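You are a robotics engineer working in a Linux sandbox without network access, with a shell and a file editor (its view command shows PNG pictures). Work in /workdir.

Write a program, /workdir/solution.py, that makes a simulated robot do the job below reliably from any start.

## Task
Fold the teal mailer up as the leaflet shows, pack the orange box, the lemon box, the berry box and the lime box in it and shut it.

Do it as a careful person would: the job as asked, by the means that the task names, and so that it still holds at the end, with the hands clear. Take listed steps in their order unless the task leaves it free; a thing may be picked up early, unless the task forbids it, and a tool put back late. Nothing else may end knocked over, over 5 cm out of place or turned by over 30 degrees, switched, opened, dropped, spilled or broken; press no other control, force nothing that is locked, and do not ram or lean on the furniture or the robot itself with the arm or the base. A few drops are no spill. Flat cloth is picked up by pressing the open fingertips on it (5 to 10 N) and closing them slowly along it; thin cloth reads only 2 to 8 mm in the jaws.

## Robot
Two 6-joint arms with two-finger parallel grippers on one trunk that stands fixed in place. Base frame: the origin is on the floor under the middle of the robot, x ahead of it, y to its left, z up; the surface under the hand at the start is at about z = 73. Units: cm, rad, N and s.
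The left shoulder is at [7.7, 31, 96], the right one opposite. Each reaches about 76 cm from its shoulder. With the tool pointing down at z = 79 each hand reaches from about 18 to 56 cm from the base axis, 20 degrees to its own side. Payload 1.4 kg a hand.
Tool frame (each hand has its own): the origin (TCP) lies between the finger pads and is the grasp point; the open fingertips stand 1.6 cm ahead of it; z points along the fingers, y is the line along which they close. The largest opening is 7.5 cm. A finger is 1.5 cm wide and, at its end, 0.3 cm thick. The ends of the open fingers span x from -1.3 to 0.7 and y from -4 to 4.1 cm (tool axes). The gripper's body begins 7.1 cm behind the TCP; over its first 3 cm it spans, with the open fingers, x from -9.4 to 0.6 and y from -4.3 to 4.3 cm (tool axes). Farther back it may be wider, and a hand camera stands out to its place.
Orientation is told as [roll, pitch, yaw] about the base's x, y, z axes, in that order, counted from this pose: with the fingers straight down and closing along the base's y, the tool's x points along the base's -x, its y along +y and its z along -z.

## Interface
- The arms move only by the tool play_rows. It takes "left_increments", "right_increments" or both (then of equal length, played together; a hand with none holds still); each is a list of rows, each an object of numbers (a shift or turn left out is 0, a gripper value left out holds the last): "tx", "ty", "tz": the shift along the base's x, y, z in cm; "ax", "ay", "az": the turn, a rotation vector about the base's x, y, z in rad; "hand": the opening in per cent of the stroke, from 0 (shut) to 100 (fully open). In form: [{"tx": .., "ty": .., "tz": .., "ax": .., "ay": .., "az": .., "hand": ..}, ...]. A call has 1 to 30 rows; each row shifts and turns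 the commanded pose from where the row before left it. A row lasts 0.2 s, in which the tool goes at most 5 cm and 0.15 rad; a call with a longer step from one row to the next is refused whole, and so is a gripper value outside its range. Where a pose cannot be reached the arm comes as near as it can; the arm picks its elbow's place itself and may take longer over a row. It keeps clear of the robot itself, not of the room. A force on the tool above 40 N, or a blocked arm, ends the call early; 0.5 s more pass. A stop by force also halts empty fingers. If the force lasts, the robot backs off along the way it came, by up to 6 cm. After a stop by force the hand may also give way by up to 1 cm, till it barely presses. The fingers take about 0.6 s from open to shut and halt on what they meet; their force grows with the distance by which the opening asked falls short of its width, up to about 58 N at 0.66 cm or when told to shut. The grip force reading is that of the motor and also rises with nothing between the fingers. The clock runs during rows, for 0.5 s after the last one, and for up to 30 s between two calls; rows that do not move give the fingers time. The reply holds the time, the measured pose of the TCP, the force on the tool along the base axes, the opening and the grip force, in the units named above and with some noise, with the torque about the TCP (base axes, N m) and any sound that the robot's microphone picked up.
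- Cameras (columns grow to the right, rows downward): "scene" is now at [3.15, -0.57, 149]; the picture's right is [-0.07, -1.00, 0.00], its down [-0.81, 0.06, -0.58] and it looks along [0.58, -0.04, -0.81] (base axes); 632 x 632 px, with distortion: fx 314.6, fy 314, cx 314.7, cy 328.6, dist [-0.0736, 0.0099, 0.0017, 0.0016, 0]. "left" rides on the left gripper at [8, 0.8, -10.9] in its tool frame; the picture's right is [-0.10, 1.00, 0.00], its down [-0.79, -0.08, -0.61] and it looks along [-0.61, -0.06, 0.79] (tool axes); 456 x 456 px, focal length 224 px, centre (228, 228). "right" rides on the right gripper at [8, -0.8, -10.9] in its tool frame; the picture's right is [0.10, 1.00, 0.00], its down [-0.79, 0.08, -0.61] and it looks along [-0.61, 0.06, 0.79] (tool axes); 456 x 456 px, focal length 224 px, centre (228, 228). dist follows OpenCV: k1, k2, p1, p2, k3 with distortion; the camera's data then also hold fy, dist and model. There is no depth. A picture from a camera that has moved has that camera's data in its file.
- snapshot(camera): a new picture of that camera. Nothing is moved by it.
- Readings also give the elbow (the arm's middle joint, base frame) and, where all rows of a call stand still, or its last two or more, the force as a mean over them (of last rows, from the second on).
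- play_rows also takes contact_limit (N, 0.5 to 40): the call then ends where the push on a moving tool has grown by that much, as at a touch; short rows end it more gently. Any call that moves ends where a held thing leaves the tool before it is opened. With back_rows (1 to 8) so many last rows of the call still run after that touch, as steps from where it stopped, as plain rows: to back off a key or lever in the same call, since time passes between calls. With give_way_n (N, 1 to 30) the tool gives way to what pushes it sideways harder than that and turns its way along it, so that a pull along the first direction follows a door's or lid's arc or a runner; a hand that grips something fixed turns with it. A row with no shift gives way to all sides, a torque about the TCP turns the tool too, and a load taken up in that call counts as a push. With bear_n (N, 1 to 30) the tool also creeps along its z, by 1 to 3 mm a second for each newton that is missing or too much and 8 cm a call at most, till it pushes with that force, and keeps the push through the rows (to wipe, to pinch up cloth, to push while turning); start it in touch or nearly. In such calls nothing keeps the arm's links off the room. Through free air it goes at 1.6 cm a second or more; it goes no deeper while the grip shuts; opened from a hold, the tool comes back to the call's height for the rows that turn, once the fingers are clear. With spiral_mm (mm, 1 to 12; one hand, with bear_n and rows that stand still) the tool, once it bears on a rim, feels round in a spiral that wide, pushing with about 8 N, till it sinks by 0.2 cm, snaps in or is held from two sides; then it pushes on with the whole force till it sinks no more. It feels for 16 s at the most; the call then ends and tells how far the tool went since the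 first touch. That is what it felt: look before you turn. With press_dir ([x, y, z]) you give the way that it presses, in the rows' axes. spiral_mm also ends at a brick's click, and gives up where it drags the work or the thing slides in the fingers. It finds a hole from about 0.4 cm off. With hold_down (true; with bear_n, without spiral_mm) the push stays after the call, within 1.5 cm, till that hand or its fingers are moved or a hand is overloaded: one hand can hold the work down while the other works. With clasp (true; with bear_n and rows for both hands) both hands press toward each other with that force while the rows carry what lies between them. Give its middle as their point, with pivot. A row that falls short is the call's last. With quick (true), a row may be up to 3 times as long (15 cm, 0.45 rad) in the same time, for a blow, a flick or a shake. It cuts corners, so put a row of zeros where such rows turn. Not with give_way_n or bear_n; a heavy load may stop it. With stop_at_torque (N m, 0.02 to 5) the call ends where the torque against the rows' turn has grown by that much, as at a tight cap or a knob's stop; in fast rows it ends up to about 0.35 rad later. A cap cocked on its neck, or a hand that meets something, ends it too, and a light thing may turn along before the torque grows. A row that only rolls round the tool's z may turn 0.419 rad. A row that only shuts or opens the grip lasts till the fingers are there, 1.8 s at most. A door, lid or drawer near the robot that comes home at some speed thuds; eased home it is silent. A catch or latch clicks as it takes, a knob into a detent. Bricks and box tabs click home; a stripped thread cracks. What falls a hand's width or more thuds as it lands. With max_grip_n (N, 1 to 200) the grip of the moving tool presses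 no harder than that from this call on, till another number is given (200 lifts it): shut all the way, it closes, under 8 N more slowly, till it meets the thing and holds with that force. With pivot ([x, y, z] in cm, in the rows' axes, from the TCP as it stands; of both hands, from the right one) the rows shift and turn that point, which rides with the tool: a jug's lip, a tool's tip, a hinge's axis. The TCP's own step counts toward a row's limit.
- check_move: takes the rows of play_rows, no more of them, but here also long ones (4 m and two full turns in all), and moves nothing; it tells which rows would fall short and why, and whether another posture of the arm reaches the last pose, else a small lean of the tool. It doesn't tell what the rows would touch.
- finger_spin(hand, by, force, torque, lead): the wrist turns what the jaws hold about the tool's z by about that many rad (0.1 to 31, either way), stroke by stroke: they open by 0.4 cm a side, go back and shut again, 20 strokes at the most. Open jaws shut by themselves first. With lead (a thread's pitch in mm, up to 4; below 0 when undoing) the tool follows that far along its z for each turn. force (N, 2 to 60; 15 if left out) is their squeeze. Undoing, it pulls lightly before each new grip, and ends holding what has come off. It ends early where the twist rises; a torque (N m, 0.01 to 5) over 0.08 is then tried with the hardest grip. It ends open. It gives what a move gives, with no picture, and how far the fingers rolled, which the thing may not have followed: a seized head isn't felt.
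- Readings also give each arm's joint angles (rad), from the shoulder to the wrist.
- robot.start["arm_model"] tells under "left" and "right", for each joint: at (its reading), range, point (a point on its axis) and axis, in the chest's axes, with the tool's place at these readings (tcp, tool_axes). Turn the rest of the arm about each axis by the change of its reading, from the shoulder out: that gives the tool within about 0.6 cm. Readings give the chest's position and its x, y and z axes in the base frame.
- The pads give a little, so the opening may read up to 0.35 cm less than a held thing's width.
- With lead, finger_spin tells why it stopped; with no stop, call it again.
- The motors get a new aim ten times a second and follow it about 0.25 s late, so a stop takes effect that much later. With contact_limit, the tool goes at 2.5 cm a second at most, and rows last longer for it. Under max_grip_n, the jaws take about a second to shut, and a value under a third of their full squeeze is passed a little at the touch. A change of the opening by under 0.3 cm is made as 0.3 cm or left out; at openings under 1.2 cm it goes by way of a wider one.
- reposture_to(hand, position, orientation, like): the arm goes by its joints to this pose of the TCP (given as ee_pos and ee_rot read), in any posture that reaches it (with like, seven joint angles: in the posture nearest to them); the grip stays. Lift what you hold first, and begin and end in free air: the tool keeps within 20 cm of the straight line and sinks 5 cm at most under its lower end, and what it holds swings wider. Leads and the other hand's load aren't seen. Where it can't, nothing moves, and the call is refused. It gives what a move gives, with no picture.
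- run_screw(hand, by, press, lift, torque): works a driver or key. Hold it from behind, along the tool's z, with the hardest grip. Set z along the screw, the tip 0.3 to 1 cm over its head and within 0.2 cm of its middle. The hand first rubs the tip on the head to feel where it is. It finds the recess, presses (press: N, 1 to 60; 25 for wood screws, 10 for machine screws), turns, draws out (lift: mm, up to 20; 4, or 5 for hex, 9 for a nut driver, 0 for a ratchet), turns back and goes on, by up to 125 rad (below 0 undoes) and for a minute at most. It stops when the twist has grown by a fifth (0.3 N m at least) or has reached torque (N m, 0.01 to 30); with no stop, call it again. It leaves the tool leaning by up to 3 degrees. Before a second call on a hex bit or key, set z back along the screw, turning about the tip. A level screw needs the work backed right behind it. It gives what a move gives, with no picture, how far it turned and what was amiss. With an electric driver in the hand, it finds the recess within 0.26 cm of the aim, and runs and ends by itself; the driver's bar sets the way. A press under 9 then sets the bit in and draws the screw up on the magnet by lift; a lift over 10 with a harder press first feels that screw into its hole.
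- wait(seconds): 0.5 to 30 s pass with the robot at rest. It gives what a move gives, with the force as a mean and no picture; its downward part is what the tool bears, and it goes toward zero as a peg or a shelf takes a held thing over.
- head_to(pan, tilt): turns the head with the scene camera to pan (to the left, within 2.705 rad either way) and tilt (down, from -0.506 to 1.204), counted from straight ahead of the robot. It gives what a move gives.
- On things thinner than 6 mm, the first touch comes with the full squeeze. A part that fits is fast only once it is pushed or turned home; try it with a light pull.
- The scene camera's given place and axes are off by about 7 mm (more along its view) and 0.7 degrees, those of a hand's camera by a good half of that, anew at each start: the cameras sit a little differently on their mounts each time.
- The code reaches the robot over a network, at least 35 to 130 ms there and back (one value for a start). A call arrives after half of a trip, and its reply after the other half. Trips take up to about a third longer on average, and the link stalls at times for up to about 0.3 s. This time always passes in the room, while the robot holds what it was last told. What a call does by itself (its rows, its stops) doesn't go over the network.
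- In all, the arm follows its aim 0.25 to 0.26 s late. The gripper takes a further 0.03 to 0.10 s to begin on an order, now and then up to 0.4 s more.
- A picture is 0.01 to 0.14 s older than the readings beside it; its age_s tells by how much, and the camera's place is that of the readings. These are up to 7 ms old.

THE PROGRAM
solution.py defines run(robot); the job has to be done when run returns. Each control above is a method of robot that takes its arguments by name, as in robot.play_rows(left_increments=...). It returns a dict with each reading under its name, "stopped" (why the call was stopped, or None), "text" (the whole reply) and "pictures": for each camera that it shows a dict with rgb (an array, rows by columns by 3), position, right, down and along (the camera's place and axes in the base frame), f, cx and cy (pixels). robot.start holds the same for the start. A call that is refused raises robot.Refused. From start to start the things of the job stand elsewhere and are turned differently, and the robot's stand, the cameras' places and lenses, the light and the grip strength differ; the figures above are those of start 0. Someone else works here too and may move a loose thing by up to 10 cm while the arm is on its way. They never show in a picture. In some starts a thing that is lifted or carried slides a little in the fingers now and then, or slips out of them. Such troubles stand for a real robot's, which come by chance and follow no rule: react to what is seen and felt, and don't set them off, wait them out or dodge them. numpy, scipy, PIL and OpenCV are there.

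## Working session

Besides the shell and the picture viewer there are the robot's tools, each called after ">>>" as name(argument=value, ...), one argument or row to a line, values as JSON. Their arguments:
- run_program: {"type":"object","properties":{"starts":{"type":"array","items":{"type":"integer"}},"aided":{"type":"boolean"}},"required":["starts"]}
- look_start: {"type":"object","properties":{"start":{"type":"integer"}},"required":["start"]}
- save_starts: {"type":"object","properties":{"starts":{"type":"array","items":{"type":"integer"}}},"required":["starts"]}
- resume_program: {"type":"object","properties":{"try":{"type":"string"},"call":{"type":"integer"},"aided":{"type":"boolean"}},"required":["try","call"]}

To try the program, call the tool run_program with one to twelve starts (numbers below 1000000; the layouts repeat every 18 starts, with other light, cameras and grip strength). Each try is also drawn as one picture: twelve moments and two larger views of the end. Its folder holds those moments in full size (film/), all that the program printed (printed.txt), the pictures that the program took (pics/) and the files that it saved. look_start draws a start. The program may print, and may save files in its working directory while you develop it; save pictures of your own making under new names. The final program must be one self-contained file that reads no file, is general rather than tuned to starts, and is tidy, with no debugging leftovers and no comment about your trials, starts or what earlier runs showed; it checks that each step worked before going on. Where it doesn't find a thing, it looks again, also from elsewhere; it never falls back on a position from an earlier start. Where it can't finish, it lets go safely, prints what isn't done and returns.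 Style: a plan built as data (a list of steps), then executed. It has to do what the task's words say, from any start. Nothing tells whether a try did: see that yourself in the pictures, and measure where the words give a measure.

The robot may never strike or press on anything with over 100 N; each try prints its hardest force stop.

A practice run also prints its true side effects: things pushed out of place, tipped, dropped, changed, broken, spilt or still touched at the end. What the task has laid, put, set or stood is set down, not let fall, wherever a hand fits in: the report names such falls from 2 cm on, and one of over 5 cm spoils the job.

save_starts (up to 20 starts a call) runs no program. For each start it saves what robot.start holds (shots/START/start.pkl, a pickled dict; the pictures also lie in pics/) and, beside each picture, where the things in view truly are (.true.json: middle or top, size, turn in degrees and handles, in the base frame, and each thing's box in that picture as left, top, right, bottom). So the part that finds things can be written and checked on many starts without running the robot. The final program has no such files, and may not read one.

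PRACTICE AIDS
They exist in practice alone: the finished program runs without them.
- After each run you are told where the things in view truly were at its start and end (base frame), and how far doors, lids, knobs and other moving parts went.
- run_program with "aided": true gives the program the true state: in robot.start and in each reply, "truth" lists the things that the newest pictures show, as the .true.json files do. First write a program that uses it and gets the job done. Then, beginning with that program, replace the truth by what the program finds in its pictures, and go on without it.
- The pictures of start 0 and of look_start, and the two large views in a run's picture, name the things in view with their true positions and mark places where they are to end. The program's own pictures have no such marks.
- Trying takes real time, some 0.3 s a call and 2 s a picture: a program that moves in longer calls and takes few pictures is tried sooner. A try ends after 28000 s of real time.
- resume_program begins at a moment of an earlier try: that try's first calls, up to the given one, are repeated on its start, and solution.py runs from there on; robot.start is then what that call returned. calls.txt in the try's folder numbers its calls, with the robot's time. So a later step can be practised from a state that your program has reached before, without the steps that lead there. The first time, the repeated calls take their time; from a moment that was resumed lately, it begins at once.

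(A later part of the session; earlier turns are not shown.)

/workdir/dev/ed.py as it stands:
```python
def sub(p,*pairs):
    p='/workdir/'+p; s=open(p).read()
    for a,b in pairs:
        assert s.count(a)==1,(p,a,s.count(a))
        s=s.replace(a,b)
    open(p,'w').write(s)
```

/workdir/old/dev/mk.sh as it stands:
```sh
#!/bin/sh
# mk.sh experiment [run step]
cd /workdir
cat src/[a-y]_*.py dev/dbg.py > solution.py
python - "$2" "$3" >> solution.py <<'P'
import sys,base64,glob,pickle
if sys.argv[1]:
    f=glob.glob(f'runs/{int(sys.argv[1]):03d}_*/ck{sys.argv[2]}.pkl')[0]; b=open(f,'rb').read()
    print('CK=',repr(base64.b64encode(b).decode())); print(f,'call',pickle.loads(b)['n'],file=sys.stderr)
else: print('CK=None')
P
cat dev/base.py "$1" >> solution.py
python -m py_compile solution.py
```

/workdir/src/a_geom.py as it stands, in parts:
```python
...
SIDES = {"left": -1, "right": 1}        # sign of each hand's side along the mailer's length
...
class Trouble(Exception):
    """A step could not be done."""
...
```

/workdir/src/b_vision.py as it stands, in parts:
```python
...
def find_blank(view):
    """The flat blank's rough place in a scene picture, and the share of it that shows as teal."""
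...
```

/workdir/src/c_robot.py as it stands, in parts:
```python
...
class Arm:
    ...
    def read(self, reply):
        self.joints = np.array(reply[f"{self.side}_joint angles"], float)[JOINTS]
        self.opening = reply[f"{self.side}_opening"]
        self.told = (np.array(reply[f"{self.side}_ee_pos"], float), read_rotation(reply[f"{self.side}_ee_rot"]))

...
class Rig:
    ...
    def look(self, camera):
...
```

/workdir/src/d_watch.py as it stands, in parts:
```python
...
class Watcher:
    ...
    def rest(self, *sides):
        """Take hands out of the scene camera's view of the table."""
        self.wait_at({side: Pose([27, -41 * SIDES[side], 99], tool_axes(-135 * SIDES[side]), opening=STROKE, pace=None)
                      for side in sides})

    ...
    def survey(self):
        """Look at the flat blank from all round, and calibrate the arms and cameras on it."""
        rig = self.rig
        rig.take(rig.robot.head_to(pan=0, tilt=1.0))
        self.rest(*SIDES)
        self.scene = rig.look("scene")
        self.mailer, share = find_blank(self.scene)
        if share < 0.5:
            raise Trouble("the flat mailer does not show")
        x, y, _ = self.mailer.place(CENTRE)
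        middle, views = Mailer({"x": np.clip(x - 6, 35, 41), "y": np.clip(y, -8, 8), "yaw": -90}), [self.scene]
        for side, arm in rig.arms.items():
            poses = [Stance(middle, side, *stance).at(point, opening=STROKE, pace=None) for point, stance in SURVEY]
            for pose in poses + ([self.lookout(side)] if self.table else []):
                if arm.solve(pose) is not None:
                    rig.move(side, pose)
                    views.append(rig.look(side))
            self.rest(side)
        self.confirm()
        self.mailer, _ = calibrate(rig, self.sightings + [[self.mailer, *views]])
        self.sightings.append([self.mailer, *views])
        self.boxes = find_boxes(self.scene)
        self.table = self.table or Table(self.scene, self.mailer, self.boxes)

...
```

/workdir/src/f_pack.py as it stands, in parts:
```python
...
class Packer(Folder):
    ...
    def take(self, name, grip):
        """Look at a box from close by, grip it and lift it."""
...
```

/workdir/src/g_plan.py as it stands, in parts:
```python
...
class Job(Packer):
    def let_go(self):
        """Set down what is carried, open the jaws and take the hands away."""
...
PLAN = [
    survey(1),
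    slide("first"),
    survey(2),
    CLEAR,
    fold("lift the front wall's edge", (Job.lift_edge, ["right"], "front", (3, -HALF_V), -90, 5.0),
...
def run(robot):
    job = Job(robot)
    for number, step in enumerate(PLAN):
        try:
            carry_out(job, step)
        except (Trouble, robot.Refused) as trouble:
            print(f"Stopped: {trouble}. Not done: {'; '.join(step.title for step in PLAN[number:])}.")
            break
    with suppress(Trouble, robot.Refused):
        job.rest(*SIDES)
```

```bash
cd /workdir; cat src/b_vision.py src/b_wstate.py src/b_xboxes.py
```

```text
# ---------------------------------------------------------------- pictures

class View:
    """A picture, with its camera's place and the colour measures that the searches use."""

    def __init__(self, camera, picture):
        self.camera, self.joints, self.rgb = camera, None, picture["rgb"]
        self.position = np.array(picture["position"], float)
        axes = np.array([picture["right"], picture["down"], picture["along"]], float).T
        self.axes = Rotation.from_matrix(axes).as_matrix()
        self.told = (self.position, self.axes)
        self.focal = np.array([picture["f"], picture.get("fy", picture["f"])], float)
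        self.centre = np.array([picture["cx"], picture["cy"]], float)
        self.dist = np.array(picture.get("dist", np.zeros(5)), float)
        self.smooth = cv2.GaussianBlur(self.rgb.astype(np.float32), (0, 0), 0.7)
        red, green, blue = np.moveaxis(self.smooth + 4, 2, 0)
        self.cyan = np.minimum(np.log(green / red), np.log(blue / red))
        self.yellow = np.minimum(np.log(green / blue), np.log(red / blue))
        self.contrast = blue - red

    def ride_on(self, arm):
        """Keep the camera's place in the tool's frame, with the angles that the joints had."""
        tcp, tool = arm.chain.pose(arm.joints)
        self.told = ((self.position - tcp) @ tool, tool.T @ self.axes)
        self.joints = arm.joints - BACKLASH * arm.lead / FRICTION

    def project(self, points):
        local = (np.asarray(points, float) - self.position) @ self.axes
        depth = np.maximum(local[..., 2], 1e-3)
        x, y = np.clip(local[..., 0] / depth, -1.5, 1.5), np.clip(local[..., 1] / depth, -1.5, 1.5)
        k1, k2, p1, p2, k3 = self.dist
        r2 = x * x + y * y
        gain = 1 + r2 * (k1 + r2 * (k2 + r2 * k3))
        bent = np.stack([x * gain + 2 * p1 * x * y + p2 * (r2 + 2 * x * x),
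                         y * gain + p1 * (r2 + 2 * y * y) + 2 * p2 * x * y], -1)
        return bent * self.focal + self.centre

    def sample(self, image, pixels, outside=0.0):
        return map_coordinates(image, [pixels[..., 1], pixels[..., 0]], order=1, cval=outside)

    def from_above(self, image, xs, ys, z):
        """The image as it would look on the level plane z, rows along xs and columns along ys."""
        grid = np.stack(np.broadcast_arrays(xs[:, None], ys[None, :], z), -1)
        pixels = self.project(grid).astype(np.float32)
        return cv2.remap(image, pixels[..., 0], pixels[..., 1], cv2.INTER_LINEAR)

    def cover(self, mailer):
        """The pixels that a mailer would take up."""
        mask = np.zeros(self.cyan.shape, np.uint8)
        for outline in mailer.outlines().values():
            if ((outline - self.position) @ self.axes[:, 2]).min() > 1:
                cv2.fillPoly(mask, [np.round(self.project(outline) * 16).astype(np.int32)], 1, shift=4)
        return mask


TEAL, WOOD = 0.33, 0.28         # least cyan of the mailer, least yellow of the table


def find_blank(view):
    """The flat blank's rough place in a scene picture, and the share of it that shows as teal."""
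    cell, reach = 0.5, 26
    xs, ys = np.arange(-10, 95, cell), np.arange(-60, 60, cell)
    teal = view.from_above((view.cyan > TEAL).astype(np.float32), xs, ys, TABLE_Z)
    wood = view.from_above((view.yellow > WOOD).astype(np.float32), xs, ys, TABLE_Z)
    size = int(2 * reach / cell) + 1
    best = (-np.inf, None)
    for yaw in range(-180, 180, 4):
        shape = np.zeros((size, size), np.uint8)
        for outline in Mailer({"x": reach, "y": reach, "yaw": yaw}).outlines().values():
            cv2.fillPoly(shape, [np.round(outline[:, 1::-1] / cell).astype(np.int32)], 1)
        rim = cv2.dilate(shape, np.ones((9, 9))) - shape
        score = (cv2.matchTemplate(teal - wood, shape.astype(np.float32), cv2.TM_CCORR)
                 - cv2.matchTemplate(teal, rim.astype(np.float32), cv2.TM_CCORR)) / shape.sum()
        i, j = np.unravel_index(score.argmax(), score.shape)
        if score[i, j] > best[0]:
            best = (score[i, j], Mailer({"x": xs[i] + reach, "y": ys[j] + reach, "yaw": float(yaw)}))
    return best[1], best[0]


def _edge_points(spacing=0.45):
    """For each panel, points along its outline and the outward direction there."""
    result = {}
    for name, (_, _, _, outline) in PANELS.items():
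        points, outward = [], []
        for a, b in zip(outline, np.roll(outline, -1, 0)):
            length = np.linalg.norm(b - a)
            if length > 0.9:
                for t in np.linspace(0.35 / length, 1 - 0.35 / length, int(length / spacing)):
                    points.append(a + t * (b - a))
                    outward.append(np.cross(b - a, UP) / length)
        result[name] = (np.array(points), np.array(outward))
    return result


EDGES = _edge_points()


class Edges:
    """Points of the mailer's outline, each matched to a place in one picture."""

    def __init__(self, view, mailer, reach):
        self.view = view
        frames, cover = mailer.frames(), view.cover(mailer)
        self.matches = {}
        steps = np.arange(-reach - 2.5, reach + 2.6, 0.5)
        for name, (flat, outward) in EDGES.items():
            rot, shift = frames[name]
            points = flat @ rot.T + shift
            pixels = view.project(points)
            along = view.project(points + 0.05 * np.cross(UP, outward) @ rot.T) - pixels
            normal = unit(along[:, ::-1] * [1, -1] + 1e-9)
            normal *= np.sign(((view.project(points + 0.05 * outward @ rot.T) - pixels) * normal).sum(1))[:, None]
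            face = np.sign(((view.project(points + 0.05 * rot[:, 2]) - pixels) * normal).sum(1))
            flat = flat + face[:, None] * UP * CARD / 2
            pixels = view.project(flat @ rot.T + shift)
            free = sum(view.sample(cover, pixels + k * normal, 1) for k in (2.5, 4.0)) == 0
            line = pixels[:, None] + steps[:, None] * normal[:, None]
            cyan, yellow, contrast = (view.sample(image, line) for image in (view.cyan, view.yellow, view.contrast))
            drop = contrast[:, 4:-6] - contrast[:, 6:-4]
            peak = (drop >= contrast[:, 3:-7] - contrast[:, 5:-5]) & (drop > contrast[:, 5:-5] - contrast[:, 7:-3])
            found = peak & (cyan[:, :-10] > TEAL) & (yellow[:, 10:] > WOOD) & (drop > 0.2 * (contrast[:, :-10] - contrast[:, 10:]))
            pick = np.where(found, np.abs(steps[5:-5]), np.inf).argmin(1)
            keep = free & found.any(1) & ((points - view.position) @ view.axes[:, 2] > 3)
            if keep.any():
                window = np.take_along_axis(contrast, pick[:, None] + np.arange(1, 10), 1)
                weight = np.maximum(-np.diff(window, axis=1), 0) ** 2 + 1e-9
                offset = steps[pick + 5] + weight @ np.arange(-1.75, 1.8, 0.5) / weight.sum(1)
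                self.matches[name] = (flat[keep], (pixels + offset[:, None] * normal)[keep], normal[keep])

    def misses(self, frames):
        """Distances (px) of the matched places from the outline."""
        if not self.matches:
            return np.zeros(0)
        points = np.vstack([flat @ frames[name][0].T + frames[name][1] for name, (flat, _, _) in self.matches.items()])
        pixels, normals = (np.vstack([match[k] for match in self.matches.values()]) for k in (1, 2))
        return ((self.view.project(points) - pixels) * normals).sum(1)


def soften(misses, scale):
    """Residuals whose squares sum to a Cauchy loss."""
    return np.sign(misses) * np.sqrt(np.log1p((misses / scale) ** 2))


def fit_outline(views, unpack, x, spreads, reaches, extra=lambda x: []):
    """Fit parameters x (about zero, with these spreads) to the mailer's outline in the pictures.

    unpack(x) places the views' cameras and returns the mailer for each view. Gives x and each view's misses.
    """
    def misses(x):
        mailers = unpack(x)
        frames = {id(mailer): mailer.frames() for mailer in set(mailers)}
        return [e.misses(frames[id(mailer)]) for e, mailer in zip(edges, mailers)]

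    def residuals(x):
        return np.concatenate([0.6 * soften(miss, max(0.6, reach / 5)) for miss in misses(x)] + [x / spreads, extra(x)])

    for reach in reaches:
        edges = [Edges(view, mailer, reach) for view, mailer in zip(views, unpack(x))]
        x = least_squares(residuals, x, x_scale=spreads, max_nfev=6).x
    return x, misses(x)


# ---------------------------------------------------------------- the mailer's state from pictures

def _borders(spacing=0.7):
    """Points along all cut edges and creases: panel's number, flat place, direction, and whether on the panel's crease."""
    def on_crease(point, name):
        _, hinge, axis, outline = PANELS[name]
        return np.linalg.norm(np.cross(point - hinge, axis)) < 0.01 and cv2.pointPolygonTest(
            np.float32(outline[:, :2]), tuple(point[:2]), True) > -0.02

    rows = []
    for number, (name, (parent, _, _, outline)) in enumerate(PANELS.items()):
        for a, b in zip(outline, np.roll(outline, -1, 0)):
            count = int(np.linalg.norm(b - a) / spacing + 0.3)
            for point in a + np.outer((np.arange(count) + 0.5) / max(count, 1), b - a):
                if not any(on_crease(point, child) for child in PANELS if PANELS[child][0] == name):
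                    rows.append((number, point, (b - a) / count, bool(parent) and on_crease(point, name)))
    return map(np.array, zip(*rows))


def _panel_map(cell=0.05):
    """The number of the panel at each place of the flat blank."""
    numbers = np.full((int(50 / cell),) * 2, -1, np.int16)
    for number, (*_, outline) in enumerate(PANELS.values()):
        cv2.fillPoly(numbers, [np.round((outline[:, 1::-1] + 25) / cell).astype(np.int32)], number)
    return lambda places: numbers[tuple(np.clip((np.moveaxis(places, -1, 0) + 25) / cell + 0.5, 0, len(numbers) - 1).astype(int))]


OWNER, BORDER, ALONG, IS_CREASE = _borders()
PANEL_AT = _panel_map()
CORNERS = np.vstack([outline for *_, outline in PANELS.values()])
CORNER_OWNER = np.repeat(np.arange(len(PANELS)), [len(outline) for *_, outline in PANELS.values()])
CORNER_SPLITS = np.flatnonzero(np.diff(CORNER_OWNER)) + 1


def crowding(pixels, normals, lengths, weights):
    """For each piece of border, how many pieces lie on the same line of the picture there."""
    shown = np.flatnonzero(weights)
    pairs = shown[cKDTree(pixels[shown]).query_pairs(6, output_type="ndarray")]
    own, other = np.vstack([pairs, pairs[:, ::-1]]).T
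    (dx, dy), (nx, ny) = (pixels[other] - pixels[own]).T, normals[own].T
    shared = np.clip((lengths[own] + lengths[other]) / 2 - np.abs(dx * ny - dy * nx), 0, np.minimum(lengths[own], lengths[other]))
    close = np.clip(1.3 - np.abs(dx * nx + dy * ny) / 2.2, 0, 1) * (normals[own] * normals[other]).sum(1) ** 2
    return 1 + np.bincount(own, weights[other] * close * shared, len(pixels)) / lengths


class Evidence:
    """What one picture tells about the mailer: where it is teal, and where the teal ends or changes its shade."""

    def __init__(self, view):
        self.view = view
        core, near = np.uint8(view.cyan > TEAL), np.ones((5, 5))
        low, high = cv2.erode(view.contrast, near), cv2.dilate(view.contrast, near)
        teal = np.where(cv2.erode(core, near), 1, cv2.dilate(core, near) * (view.contrast - low) / (high - low + 1e-3))
        light = view.smooth.max(2)
        hand = (light < 0.5 * np.median(light[view.yellow > WOOD])) & (view.cyan < 0.15)
        known = 1 - cv2.dilate(cv2.morphologyEx(np.float32(hand), cv2.MORPH_OPEN, near), near)
        self.area = np.float32(known * (2 * teal - 1))
        inside = cv2.erode(np.float32(core), np.ones((3, 3)))
        shade = np.log(cv2.GaussianBlur(view.smooth[..., 1:].mean(2), (0, 0), 0.6) + 4)
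        slopes = [gain * cv2.Sobel(image, cv2.CV_32F, *axis, ksize=1) / 2
                  for image, gain in ((cv2.GaussianBlur(np.float32(teal), (0, 0), 0.7), 2.5 * known), (shade, 20 * inside)) for axis in ((1, 0), (0, 1))]
        self.slopes, self.known = np.dstack(slopes), known

    def score(self, corners, points, along, weights, rots, shifts, flat, nudge):
        view, mask = self.view, np.zeros(self.area.shape, np.uint8)
        for outline in np.split(np.round((view.project(corners) + nudge) * 16).astype(np.int32), CORNER_SPLITS):
            cv2.fillPoly(mask, [outline], 1, shift=4)
        eye = np.einsum("kij,ki->kj", rots, view.position - shifts)[:, None]
        crossing = (flat[..., 2] * eye[..., 2] < 0) & (np.abs(flat[..., 2]) > 0.1)
        panel, index = np.nonzero(crossing)
        near, far = flat[crossing], eye[panel, 0]
        hits = near[:, :2] + (near[:, 2] / (near[:, 2] - far[:, 2]))[:, None] * (far - near)[:, :2]
        weights = weights.copy()
        weights[index[PANEL_AT(hits) == panel]] = 0
        pixels = view.project(points)
        across = (view.project(points + along) - pixels)[:, ::-1] * [1, -1]
        length = np.linalg.norm(across, axis=1) + 1e-6
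        place = np.float32(pixels + nudge)[None]
        slopes, known = (cv2.remap(image, place, None, cv2.INTER_LINEAR)[0] for image in (self.slopes, self.known))
        steep = np.abs((slopes.reshape(-1, 2, 2) * across[:, None]).sum(2)).max(1) / length
        area = cv2.mean(self.area, mask)[0] * cv2.countNonZero(mask)
        weights /= crowding(pixels, across / length[:, None], length, weights)
        return 0.3 * area + (weights * length * (steep / (0.6 + steep) * 1.6 - 0.35 * known)).sum()


def likeness(evidence, mailer, nudges):
    """How well the pictures, each shifted by some pixels, show a mailer in this state."""
    rots, shifts = map(np.array, zip(*mailer.frames().values()))
    points = np.einsum("nij,nj->ni", rots[OWNER], BORDER) + shifts[OWNER]
    along = np.einsum("nij,nj->ni", rots[OWNER], ALONG)
    corners = np.einsum("nij,nj->ni", rots[CORNER_OWNER], CORNERS) + shifts[CORNER_OWNER]
    bends = np.abs([mailer.values.get(name, 0) for name in PANELS])
    weights = np.where(IS_CREASE, np.clip(bends[OWNER] / 30 - 0.5, 0, 1), 1.0)
    flat = (points - shifts[:, None]) @ rots
    sunk = np.maximum(TABLE_Z - corners[:, 2], 0).sum()
    return sum(e.score(corners, points, along, weights, rots, shifts, flat, nudge) for e, nudge in zip(evidence, nudges)) - 20 * sunk


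def lines(directions, step, count):
    return [np.outer(step * np.r_[-count:0, 1:count + 1], direction) for direction in directions if direction.any()]


def climb(score, x, tries):
    """Move x to the best of each line's offsets in turn; gives x and its score."""
    best = score(x)
    for offsets in tries:
        scores = [score(x + offset) for offset in offsets]
        if max(scores) > best:
            x, best = x + offsets[np.argmax(scores)], max(scores)
    return x, best


def fit_mailer(views, before, expected, fixed):
    """The mailer's state in the pictures; the values named in `expected` have been worked on and may be anything."""
    evidence, guess, before = [Evidence(view) for view in views], before.but(expected | fixed), before.but(fixed)
    keys = [*PLACE, *list(PANELS)[1:]]
    axis = {key: row * (key not in fixed) for key, row in zip(keys + [0, 1, 2, 3], np.eye(len(keys) + 4))}
    spreads = np.array([10, 10, 30] + [12 if key in expected else 5 for key in keys[3:]] + [1.5] * 4)

    def score(x):
        mailer, nudges = guess.moved(keys, x), [np.zeros(2), *x[-4:].reshape(2, 2)]
        if any(mailer[key] > (112 if key == "tuck" else 94) for key in keys[3:]):
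            return -np.inf
        return likeness(evidence, mailer, nudges) - 3 * np.log1p((x / spreads) ** 2).sum() - (x[-4:] ** 2).sum()

    places = [0.15 * axis["x"], 0.15 * axis["y"], 0.6 * axis["yaw"]]
    creases = {key: axis[key] + axis.get(key.replace("inner", "rim"), 0) * key.endswith("inner") for key in keys[3:] if "rim" not in key}
    creases = {key: direction / (2.5 if key in ("back", "lid") or "inner" in key else 1) for key, direction in creases.items()}
    counter = [axis[a] - axis[b] for a, b in (("back", "lid"), ("lid", "tuck"), ("left outer", "left rim"), ("right outer", "right rim"))]
    worked = [direction for key, direction in creases.items() if key in expected]
    starts = [np.zeros(len(axis)), np.array([before[key] - guess[key] for key in keys] + [0] * 4)][:1 + bool(expected)]
    rough = lines(places, 10, 7) + lines(places, 3, 3) + lines(worked, 6, 20) + lines(places, 1.5, 2) + lines(worked, 2.5, 3)
    x, _ = max((climb(score, x, rough) for x in starts), key=lambda fit: fit[1])
    fine = [*places, *(0.4 * axis[k] for k in range(4))]
    for step, count in ((4, 6), (2, 2), (0.8, 2)):
        x, _ = climb(score, x, lines(fine, step / 3, 2) + lines([*creases.values(), *counter], step, count))
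    return guess.moved(keys, climb(score, x, lines(fine, 0.15, 2))[0])


def refit_place(view, mailer):
    """The mailer's place as one camera has it, which a hand can go by with no error of its own calibration."""
    evidence, steps = [Evidence(view)], np.diag([0.1, 0.1, 0.4])[[1, 0, 2]]

    def score(x):
        return likeness(evidence, mailer.moved(PLACE, x), [np.zeros(2)]) - ((x / [0.4, 0.6, 2]) ** 2).sum()

    return mailer.moved(PLACE, climb(score, np.zeros(3), lines(steps, 2, 4) + lines(steps, 1, 2) + lines(steps, 0.4, 2))[0])


# ---------------------------------------------------------------- the boxes and the table

BOX = np.array([8.2, 3.15, 1.8])
LABEL = np.array([7.3, 2.4])
BOXES = ("orange", "lemon", "berry", "lime")
COLOURS = {"wood": (0, 0), "white": (-0.12, 0.46), "teal": (-0.7, 0.45),       # log of red and blue to green, less the wood's
           "orange": (0.42, -0.5), "lemon": (0.03, -0.7), "berry": (0.42, 0.7), "lime": (-0.42, -0.35)}

Box = namedtuple("Box", "bottom axes")          # middle of the underside; x along its length


def colour_maps(view):
    """For each known colour, how likely each pixel is to show it."""
    logs = np.log(view.smooth + 4)
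    chroma = logs[..., ::2] - logs[..., 1:2]
    chroma -= np.median(chroma[(view.yellow > WOOD) & (view.smooth.max(2) < 250)], 0)
    distances = np.array([((chroma - np.float32(colour)) ** 2).sum(2) for colour in COLOURS.values()])
    weights = np.exp((distances.min(0) - distances) / 0.06)
    return dict(zip(COLOURS, weights / weights.sum(0)))


def rectangle(size, z, count=12):
    """Points along a level rectangle's border."""
    t = np.linspace(-0.5, 0.5, count)
    ends = np.full(count, 0.5)
    points = np.vstack([np.c_[t, ends], np.c_[t, -ends], np.c_[ends, t][1::2], np.c_[-ends, t][1::2]])
    return np.c_[points * size, np.full(len(points), z)]


def box_score(view, maps, name, box, blur):
    """How well a picture shows the box's label and colour at this place: about 1 for a clear view."""
    def share(colour, points):
        return view.sample(maps[colour], view.project(points @ box.axes.T + box.bottom)).mean()

    eye = (view.position - box.bottom) @ box.axes
    label = share("white", rectangle(LABEL - blur, BOX[2])) - share("white", rectangle(LABEL + blur, BOX[2]))
    walls = np.vstack([rectangle(BOX[:2], z) for z in (0.3, 0.9, 1.5)])
    facing = ((np.abs(walls[:, :2]) > BOX[:2] / 2 - 0.01) & (np.sign(walls[:, :2]) * eye[:2] > BOX[:2] / 2)).any(1)
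    painted = np.vstack([walls[facing], rectangle((LABEL + BOX[:2]) / 2, BOX[2])])
    return (label + share(name, painted) - share(name, rectangle(BOX[:2] + 3.5, BOX[2] / 2))) / 1.5


def fit_box(view, maps, name, placed, spans):
    """The best of the boxes placed(x) for parameters x within their spans, and its score."""
    x, pixel = np.zeros(len(spans)), np.linalg.norm(placed(np.zeros(len(spans))).bottom - view.position) / view.focal[0]
    for zoom in (1, 0.5, 0.2, 0.08):
        for k, span in enumerate(spans):
            tries = x + np.outer(np.linspace(-zoom, zoom, 9), span * np.eye(len(spans))[k])
            scores = [box_score(view, maps, name, placed(t), max(0.8 * zoom, 2 * pixel, 0.25)) for t in tries]
            x = tries[np.argmax(scores)]
    return placed(x), max(scores)


def fit_lying(view, maps, name, box, reach):
    return fit_box(view, maps, name, lambda x: Box(box.bottom + box.axes @ [x[1], x[0], 0], about(UP, x[2]) @ box.axes),
                   [reach, reach, 10])


def find_boxes(view):
    """The boxes that a picture shows lying on the table."""
    maps, cell = colour_maps(view), 0.35
    xs, ys = np.arange(15, 85, cell), np.arange(-62, 62, cell)
    flat = {colour: view.from_above(maps[colour], xs, ys, TABLE_Z + BOX[2]) for colour in ("white", *BOXES)}
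    grid = np.stack(np.meshgrid(*[np.arange(-20, 21) * cell] * 2, indexing="ij"), -1)
    best = {name: (0.0, None) for name in BOXES}
    for yaw in range(0, 180, 10):
        beyond = (np.abs(grid @ about(UP, yaw)[:2, :2]) - LABEL / 2).max(2)
        inside, rim, around = (np.float32(zone / zone.sum()) for zone in (
            beyond < -0.1, (beyond > 0) & (beyond < 0.9), (beyond > 1.8) & (beyond < 2.8)))
        label = np.maximum(cv2.filter2D(flat["white"], -1, inside - rim), 0.05)
        for name in BOXES:
            score = label * cv2.filter2D(flat[name], -1, rim - around)
            i, j = np.unravel_index(score.argmax(), score.shape)
            if score[i, j] > best[name][0]:
                best[name] = (score[i, j], Box(np.array([xs[i], ys[j], TABLE_Z]), about(UP, yaw)))
    fits = {name: fit_lying(view, maps, name, box, 0.6) for name, (_, box) in best.items() if box}
    return {name: box for name, (box, score) in fits.items() if score > BOX_SHOWS and not any(
        better > score and np.linalg.norm(other.bottom - box.bottom) < 2.5 for other, better in fits.values())}


def boxes_in(view, mailer):
    """The places along the open mailer of the boxes that lie across its floor, told by their labels."""
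    us, vs = np.arange(-8, 8.01, 0.05), np.linspace(-2.3, 2.9, 14)
    pixels = view.project(mailer.place(np.stack(np.broadcast_arrays(us[:, None], vs, CARD + BOX[2]), -1)))
    white, teal = (np.convolve(profile, np.ones(47) / 47, "same") for profile in (
        np.percentile(view.sample(view.smooth.min(2), pixels), 70, axis=1), view.sample(view.cyan, pixels).mean(1)))
    peaks = find_peaks(white, distance=52)[0]
    return [us[k] for k in peaks if teal[k] < 0.27 and abs(us[k]) < 6.5]


BOX_SHOWS = 0.3
HULL = np.array([(x, side * y, -z) for x, y, z in ((9.8, 2, 12.5), (0.5, 6, 8), (-9.4, 4.5, 8), (-4.4, 4, 17), (-4.4, 4, 23))
                 for side in (-1, 1)])          # outer points of a hand, from its fingertip


class Table:
    """A map of the free table top round the blank, and the places chosen on it to work at."""

    CELL = 0.5
    XS, YS = np.arange(10, 90, CELL), np.arange(-60, 60, CELL)

    def __init__(self, view, mailer, boxes):
        wood = view.from_above(np.float32(view.yellow > WOOD), self.XS, self.YS, TABLE_Z) > 0.5
        light = view.from_above(view.smooth[..., 1], self.XS, self.YS, TABLE_Z)
        things = self.cover([*mailer.outlines().values(), *map(footprint, boxes.values())], 1.5)
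        seam = np.uint8((cv2.morphologyEx(light, cv2.MORPH_CLOSE, np.ones((1, 7))) > 1.3 * light) & ~things)
        seam = cv2.dilate(cv2.morphologyEx(seam, cv2.MORPH_OPEN, np.ones((9, 1))), np.ones((15, 1)))
        top = cv2.morphologyEx(np.uint8((wood | things) & (seam == 0)), cv2.MORPH_OPEN, np.ones((3, 3)))
        _, parts = cv2.connectedComponents(top, connectivity=4)
        self.top = parts == np.bincount(parts[things]).argmax()
        bare = self.top & ~things
        front = np.percentile(self.XS[bare[:, np.abs(self.YS) < 25].argmax(0)], 25)
        band = (self.XS > front + 3) & (self.XS < front + 30)
        left = np.median(self.YS[::-1][self.top[band, ::-1].argmax(1)])
        self.top &= (self.XS[:, None] >= front) & (self.YS <= left)
        y = np.clip(left - 37, -5, 2)
        ahead = self.top[self.XS > front + 15][:, np.abs(self.YS - y) < 9]
        back = front + 15 + self.CELL * np.percentile(ahead.argmin(0), 20)
        first = np.clip(min(back - 25.5, max(35.5, front + 12.5)), 31, 43)
        self.edges = (front, back, left)
        cramped = first <= 33.5
        self.places = {name: Mailer({"x": x, "y": y, "yaw": yaw}) for name, x, yaw in (
            ("first", first + 0.8 * cramped, -90.0 + 30 * cramped), ("flat", min(first, 35.5), -90.0), ("upright", 41.5, -90.0))}

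    def has_room(self, pose):
        """Whether a hand in this pose keeps away from what stands behind and beside the free top."""
        points, (_, back, left) = pose.tip + HULL @ pose.axes.T, self.edges
        x, y, _ = points[points[:, 2] < TABLE_Z + 19].T
        free = self.top[tuple(np.minimum(np.searchsorted(cells, at), len(cells) - 1) for cells, at in ((self.XS, x), (self.YS, y)))]
        return bool(((left - 82 < y) & (y < left + 10) & (free | (x < back - 1) | (y > left - 3))).all())

    def cover(self, polygons, margin):
        """The cells within a margin of these polygons."""
        mask = np.zeros((len(self.XS), len(self.YS)), np.uint8)
        for polygon in polygons:
            cells = (np.asarray(polygon)[:, :2] - [self.XS[0], self.YS[0]]) / self.CELL
            cv2.fillPoly(mask, [np.round(cells[:, ::-1]).astype(np.int32)], 1)
        return cv2.distanceTransform(1 - mask, cv2.DIST_L2, 3) * self.CELL <= margin


def footprint(box, margin=(0, 0)):
    corners = np.array([[1, 1, 0], [1, -1, 0], [-1, -1, 0], [-1, 1, 0]]) * np.r_[BOX[:2] / 2 + margin, 0]
    return corners @ box.axes.T + box.bottom
```

```bash
cd /workdir; cat > /tmp/e2.py <<'EOF'
exec(open('/workdir/dev/ed.py').read())
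sub('src/d_watch.py',
("""        rig.take(rig.robot.head_to(pan=0, tilt=1.0))
        self.rest(*SIDES)
        self.scene = rig.look("scene")
        self.mailer, share = find_blank(self.scene)
        if share < 0.5:
            raise Trouble("the flat mailer does not show")
""", """        self.rest(*SIDES)
        for pan in (0, 0.3, -0.3):
            rig.take(rig.robot.head_to(pan=pan, tilt=1.0))
            self.scene = rig.look("scene")
            self.mailer, share = find_blank(self.scene)
            if share > 0.5:
                break
        else:
            raise Trouble("the flat mailer does not show")
"""))
sub('src/g_plan.py',
("""        except (Trouble, robot.Refused) as trouble:
            print(f"Stopped: {trouble}. Not done: {'; '.join(step.title for step in PLAN[number:])}.")
            break
""", """        except Exception as trouble:
            print(f"Stopped: {trouble}. Not done: {'; '.join(step.title for step in PLAN[number:])}.")
            with suppress(Trouble, robot.Refused):
                job.let_go()
            break
"""))
EOF
python3 /tmp/e2.py; cat dev/mk.sh; cat dev/z*.py 2>/dev/null | head -150; ls dev
```

```text
#!/bin/sh
# mk.sh STOP [run_dir:step|cN ...] ; STOP = None, index, or -n for n steps on; extra code in $EXTRA
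cd /workdir
cat src/[a-y]_*.py dev/rec.py dev/harness.py > solution.py
[ -n "$EXTRA" ] && cat $EXTRA >> solution.py
python3 - "$@" >> solution.py <<'P'
import sys,base64,glob,pickle,zlib
a=sys.argv; print('CHEAT=0'); print('STOP=',a[1]); C=[]
for x in a[2:]:
    r,k=x.split(':'); f=glob.glob(f'runs/{r}/ck{k}.pkl')[0]; b=open(f,'rb').read()
    C.append(base64.b64encode(b).decode()); print(f,'call',pickle.loads(zlib.decompress(b))['n'],file=sys.stderr)
print('CK=',repr(C))
P
python3 -m py_compile solution.py
an2.py
base.py
boxes.py
cal0.py
ck.py
crop.py
dbg.py
dims.py
dry.py
e1.py
e2.py
e3.py
e4.py
e5.py
e6.py
e7.py
ed.py
film.py
fit0.py
geo.py
harness.py
job.py
k.py
lab.py
layouts.py
lib0.py
mk.sh
off.py
park.py
peek.py
peek2.py
peek3.py
peekroll.py
rec.py
show.py
sum.py
t_find.py
tab.py
tab2.py
util.py
x1.py
x10.py
x2.py
x3.py
x4.py
x5.py
x6.py
x7.py
x8.py
x9.py
```

```bash
cd /workdir; sh dev/mk.sh None; cp -r src bak/src_163
```

```text
(no output)
```

>>> run_program(
  starts=[59,60,61,62,63,64,65,66,67,68,69,70],
  aided=true,
)

```text
start 59: the program ran to its end; ended at 1826 s after 1001 calls; force stops 2, the hardest at 40 N; side effects: none; picture: runs/163_start59/film.png
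truly, at the start (base frame, cm): teal mailer middle [37.2, 0.6, 73.1], turned -57.0 degrees; orange box middle [46.4, 32.7, 73.9], turned 145.0 degrees; teal mailer inside top [37.6, 0.8, 73.2], turned -57.0 degrees; lemon box middle [54.5, -17.8, 73.9], turned -93.0 degrees; berry box middle [61.9, 18.7, 73.9], turned -51.0 degrees; lime box middle [52.3, -29.8, 73.9], turned 125.0 degrees; teal mailer left inner wall middle [28.5, 14.3, 73.1], turned to -0.0 degrees (shut 90.0, open 0.0); teal mailer left wall top middle [29.9, 12.0, 73.1], turned to -0.0 degrees (shut 90.0, open 0.0); teal mailer left outer wall middle [31.4, 9.7, 73.1], turned to -0.0 degrees (shut 90.0, open 0.0); teal mailer left back ear middle [37.9, 13.1, 73.1], turned to 0.0 degrees (shut 90.0, open 0.0); teal mailer left front ear middle [25.7, 5.3, 73.1], turned to -0.0 degrees (shut 90.0, open 0.0); flask cup middle [47.5, -60.0, 89.6], turned -90.0 degrees; cracked liner middle [49.5, -44.0, 81.7], turned 90.0 degrees; teal mailer left lid wing middle [44.7, 16.4, 73.1], turned to 0.0 degrees (shut 90.0, open 0.0); teal mailer back wall middle [43.5, 4.6, 73.1], turned to -0.0 degrees (shut 90.0, open 0.0); teal mailer front wall middle [31.0, -3.3, 73.1], turned to 0.0 degrees (shut 90.0, open 0.0)
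truly, at the end (base frame, cm): flask cup middle [47.5, -60.0, 89.6], turned -90.0 degrees; cracked liner middle [49.5, -44.0, 81.7], turned 90.0 degrees; flask casing middle [47.5, -60.0, 80.5], turned -90.0 degrees; mill crank middle [49.0, 55.3, 76.1], turned -90.0 degrees; ring burr middle [43.5, 63.5, 74.3], turned -120.0 degrees; domed thumb nut middle [55.0, 52.0, 75.0], turned 90.0 degrees; teal mailer left wall top middle [42.5, 9.6, 78.1], turned to 93.3 degrees (shut 90.0, open 0.0); parts board middle [55.0, 55.0, 74.1], turned -90.0 degrees; setting wheel middle [55.0, 58.3, 74.4], turned 90.0 degrees; teal mailer left outer wall middle [42.5, 9.8, 75.6], turned to 89.5 degrees (shut 90.0, open 0.0); teal mailer left inner wall middle [42.5, 9.3, 75.6], turned to 85.9 degrees (shut 90.0, open 0.0); teal mailer right wall top middle [42.7, -6.6, 78.1], turned to 93.6 degrees (shut 90.0, open 0.0); mill spindle middle [61.0, 58.5, 80.0], turned 90.0 degrees; cone burr middle [61.0, 52.0, 75.1], turned 90.0 degrees; teal mailer right outer wall middle [42.7, -6.8, 75.6], turned to 89.5 degrees (shut 90.0, open 0.0)
truly, parts that move: teal mailer left inner wall turns from 90 (shut) to 0 (open) degrees: -0 at the start, -0 to 109 on the way, 85.9 at the end; teal mailer left wall top turns from 90 (shut) to 0 (open) degrees: -0 at the start, -0.7 to 102.4 on the way, 93.3 at the end; teal mailer left outer wall turns from 90 (shut) to 0 (open) degrees: -0 at the start, -4.9 to 90.5 on the way, 89.5 at the end; teal mailer left back ear turns from 90 (shut) to 0 (open) degrees: 0 at the start, -6.4 to 139.3 on the way, 89.4 at the end; teal mailer left front ear turns from 90 (shut) to 0 (open) degrees: -0 at the start, -12.8 to 153.6 on the way, 89.4 at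 the end; teal mailer left lid wing turns from 90 (shut) to 0 (open) degrees: 0 at the start, 0 to 133.9 on the way, 88.8 at the end; teal mailer back wall turns from 90 (shut) to 0 (open) degrees: -0 at the start, -0.2 to 143.5 on the way, 90.5 at the end; teal mailer front wall turns from 90 (shut) to 0 (open) degrees: 0 at the start, 0 to 143.8 on the way, 89.1 at the end
roll the right side over and latch it: a move was cut short: stopped in row 5 (left hand): the force on the tool passed its limit at 40 N (the readings are from after the stop); the commanded pose is now the measured one
lift the left side's edge: a move was cut short: stopped in row 4 (left hand): the held thing left the tool; the commanded pose is now the measured one
DONE 26
c 1001 cpu 242 {'survey': 2, 'park': 2, 'slide first': 2, 'lift_edge front': 7, 'lift_edge right wing': 2, 'slide upright': 3, 'right_walls': 3, 'latch_side right': 3, 'lift_edge left inner': 2}

start 60: the program ran to its end; ended at 1633 s after 882 calls; force stops 2, the hardest at 40 N; side effects: none; picture: runs/163_start60/film.png
truly, at the start (base frame, cm): teal mailer middle [33.7, -12.1, 73.1], turned -125.0 degrees; orange box middle [38.4, 22.9, 73.9], turned 16.0 degrees; teal mailer inside top [34.0, -12.3, 73.2], turned -125.0 degrees; lemon box middle [35.7, -34.9, 73.9], turned 110.0 degrees; berry box middle [59.0, 20.3, 73.9], turned 101.0 degrees; lime box middle [51.1, -29.2, 74.1], turned 41.0 degrees; teal mailer right lid wing middle [40.5, -28.2, 73.1], turned to 0.0 degrees (shut 90.0, open 0.0); teal mailer right back ear middle [33.8, -24.6, 73.1], turned to 0.0 degrees (shut 90.0, open 0.0); teal mailer left front ear middle [33.6, 0.3, 73.1], turned to -0.0 degrees (shut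 90.0, open 0.0); teal mailer left inner wall middle [43.0, 1.1, 73.1], turned to -0.0 degrees (shut 90.0, open 0.0); teal mailer left wall top middle [41.4, -1.0, 73.1], turned to -0.0 degrees (shut 90.0, open 0.0); teal mailer right wall top middle [25.9, -23.2, 73.1], turned to -0.0 degrees (shut 90.0, open 0.0); teal mailer right outer wall middle [27.5, -21.0, 73.1], turned to 0.0 degrees (shut 90.0, open 0.0); cracked liner middle [39.5, -49.0, 81.7], turned 90.0 degrees; teal mailer left outer wall middle [39.9, -3.3, 73.1], turned to -0.0 degrees (shut 90.0, open 0.0); teal mailer right inner wall middle [24.4, -25.4, 73.1], turned to -0.0 degrees (shut 90.0, open 0.0)
truly, at the end (base frame, cm): teal mailer middle [43.4, -3.0, 73.1], turned -92.0 degrees; orange box middle [37.6, 30.6, 73.9], turned 0.0 degrees; teal mailer inside top [43.8, -3.0, 73.2], turned -92.0 degrees; lemon box middle [35.7, -34.9, 73.9], turned 110.0 degrees; berry box middle [50.1, 30.5, 73.9], turned -179.0 degrees; lime box middle [48.3, -35.9, 73.9], turned 1.0 degrees; cracked liner middle [39.5, -49.0, 81.7], turned 90.0 degrees; flask cup middle [37.5, -65.0, 89.6], turned -90.0 degrees; mill crank middle [39.0, 50.3, 76.1], turned -90.0 degrees; domed thumb nut middle [45.0, 47.0, 75.0], turned 90.0 degrees; ring burr middle [33.5, 58.5, 74.3], turned -120.0 degrees; flask casing middle [37.5, -65.0, 80.5], turned -90.0 degrees; parts board middle [45.0, 50.0, 74.1], turned -90.0 degrees; setting wheel middle [45.0, 53.3, 74.4], turned 90.0 degrees; mill spindle middle [51.0, 53.5, 80.0], turned 90.0 degrees; cone burr middle [51.0, 47.0, 75.1], turned 90.0 degrees
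truly, parts that move: teal mailer right lid wing turns from 90 (shut) to 0 (open) degrees: 0 at the start, -19.8 to 44.7 on the way, -0.3 at the end; teal mailer right back ear turns from 90 (shut) to 0 (open) degrees: 0 at the start, -10.6 to 146.4 on the way, 89.4 at the end; teal mailer left front ear turns from 90 (shut) to 0 (open) degrees: -0 at the start, -21.1 to 150.6 on the way, 87.7 at the end; teal mailer left inner wall turns from 90 (shut) to 0 (open) degrees: -0 at the start, -0.2 to 49.6 on the way, 23.4 at the end; teal mailer left wall top turns from 90 (shut) to 0 (open) degrees: -0 at the start, -0.7 to 102.3 on the way, 43.9 at the end; teal mailer right wall top turns from 90 (shut) to 0 (open) degrees: -0 at the start, -0.1 to 103 on the way, 89.4 at the end; teal mailer right outer wall turns from 90 (shut) to 0 (open) degrees: 0 at the start, -0.2 to 90.6 on the way, 89.4 at the end; teal mailer left outer wall turns from 90 (shut) to 0 (open) degrees: -0 at the start, -0.8 to 90.9 on the way, 51.1 at the end
roll the left side over and latch it: a move was cut short: stopped in row 4 (right hand): the force on the tool passed its limit at 40 N (the readings are from after the stop); the commanded pose is now the measured one
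roll the left side over and latch it: a move was cut short: stopped in row 5 (left hand): the force on the tool passed its limit at 40 N (the readings are from after the stop); the commanded pose is now the measured one
FAILED 14 could not roll the left side over and latch it
c 882 cpu 237 {'survey': 2, 'park': 5, 'slide first': 4, 'lift_edge front': 8, 'raise_back': 2, 'slide upright': 3, 'latch_side left': 5}

start 61: the program ran to its end; ended at 1568 s after 790 calls; force stops 0; side effects: none; picture: runs/163_start61/film.png
truly, at the start (base frame, cm): teal mailer middle [36.0, -8.8, 73.1], turned -61.0 degrees; orange box middle [50.0, 10.5, 74.0], turned 128.0 degrees; teal mailer inside top [36.3, -8.6, 73.2], turned -61.0 degrees; lemon box middle [37.3, -39.4, 73.9], turned -88.0 degrees; berry box middle [36.0, 17.2, 73.9], turned -20.0 degrees; lime box middle [51.9, -27.5, 73.9], turned 174.0 degrees; teal mailer left inner wall middle [28.2, 5.4, 73.1], turned to 0.0 degrees (shut 90.0, open 0.0); teal mailer left wall top middle [29.4, 3.0, 73.1], turned to 0.0 degrees (shut 90.0, open 0.0); teal mailer right front ear middle [34.5, -21.2, 73.1], turned to -0.0 degrees (shut 90.0, open 0.0); teal mailer left back ear middle [37.4, 3.5, 73.1], turned to 0.0 degrees (shut 90.0, open 0.0); teal mailer left outer wall middle [30.8, 0.6, 73.1], turned to 0.0 degrees (shut 90.0, open 0.0); teal mailer right inner wall middle [43.8, -23.0, 73.1], turned to -0.0 degrees (shut 90.0, open 0.0); teal mailer right wall top middle [42.5, -20.7, 73.1], turned to -0.0 degrees (shut 90.0, open 0.0); teal mailer right outer wall middle [41.2, -18.3, 73.1], turned to -0.0 degrees (shut 90.0, open 0.0); teal mailer left lid wing middle [44.5, 6.5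, 73.1], turned to 0.0 degrees (shut 90.0, open 0.0); teal mailer left front ear middle [24.7, -3.4, 73.1], turned to -0.0 degrees (shut 90.0, open 0.0)
truly, at the end (base frame, cm): cracked liner middle [44.5, -54.0, 81.7], turned 90.0 degrees; mill crank middle [44.0, 45.3, 76.1], turned -90.0 degrees; ring burr middle [38.5, 53.5, 74.3], turned -120.0 degrees; domed thumb nut middle [50.0, 42.0, 75.0], turned 90.0 degrees; flask cup middle [42.5, -70.0, 89.6], turned -90.0 degrees; setting wheel middle [50.0, 48.3, 74.4], turned 90.0 degrees; parts board middle [50.0, 45.0, 74.1], turned -90.0 degrees; mill spindle middle [56.0, 48.5, 80.0], turned 90.0 degrees; cone burr middle [56.0, 42.0, 75.1], turned 90.0 degrees; teal mailer right wall top middle [42.1, -13.8, 78.1], turned to 93.1 degrees (shut 90.0, open 0.0); flask casing middle [42.5, -70.0, 80.5], turned -90.0 degrees; teal mailer right outer wall middle [42.1, -14.1, 75.6], turned to 89.5 degrees (shut 90.0, open 0.0); teal mailer right inner wall middle [42.1, -13.5, 75.6], turned to 86.0 degrees (shut 90.0, open 0.0); mill body middle [52.0, 65.0, 76.5], turned -90.0 degrees; teal mailer front wall middle [36.8, -6.0, 75.6], turned to 89.2 degrees (shut 90.0, open 0.0)
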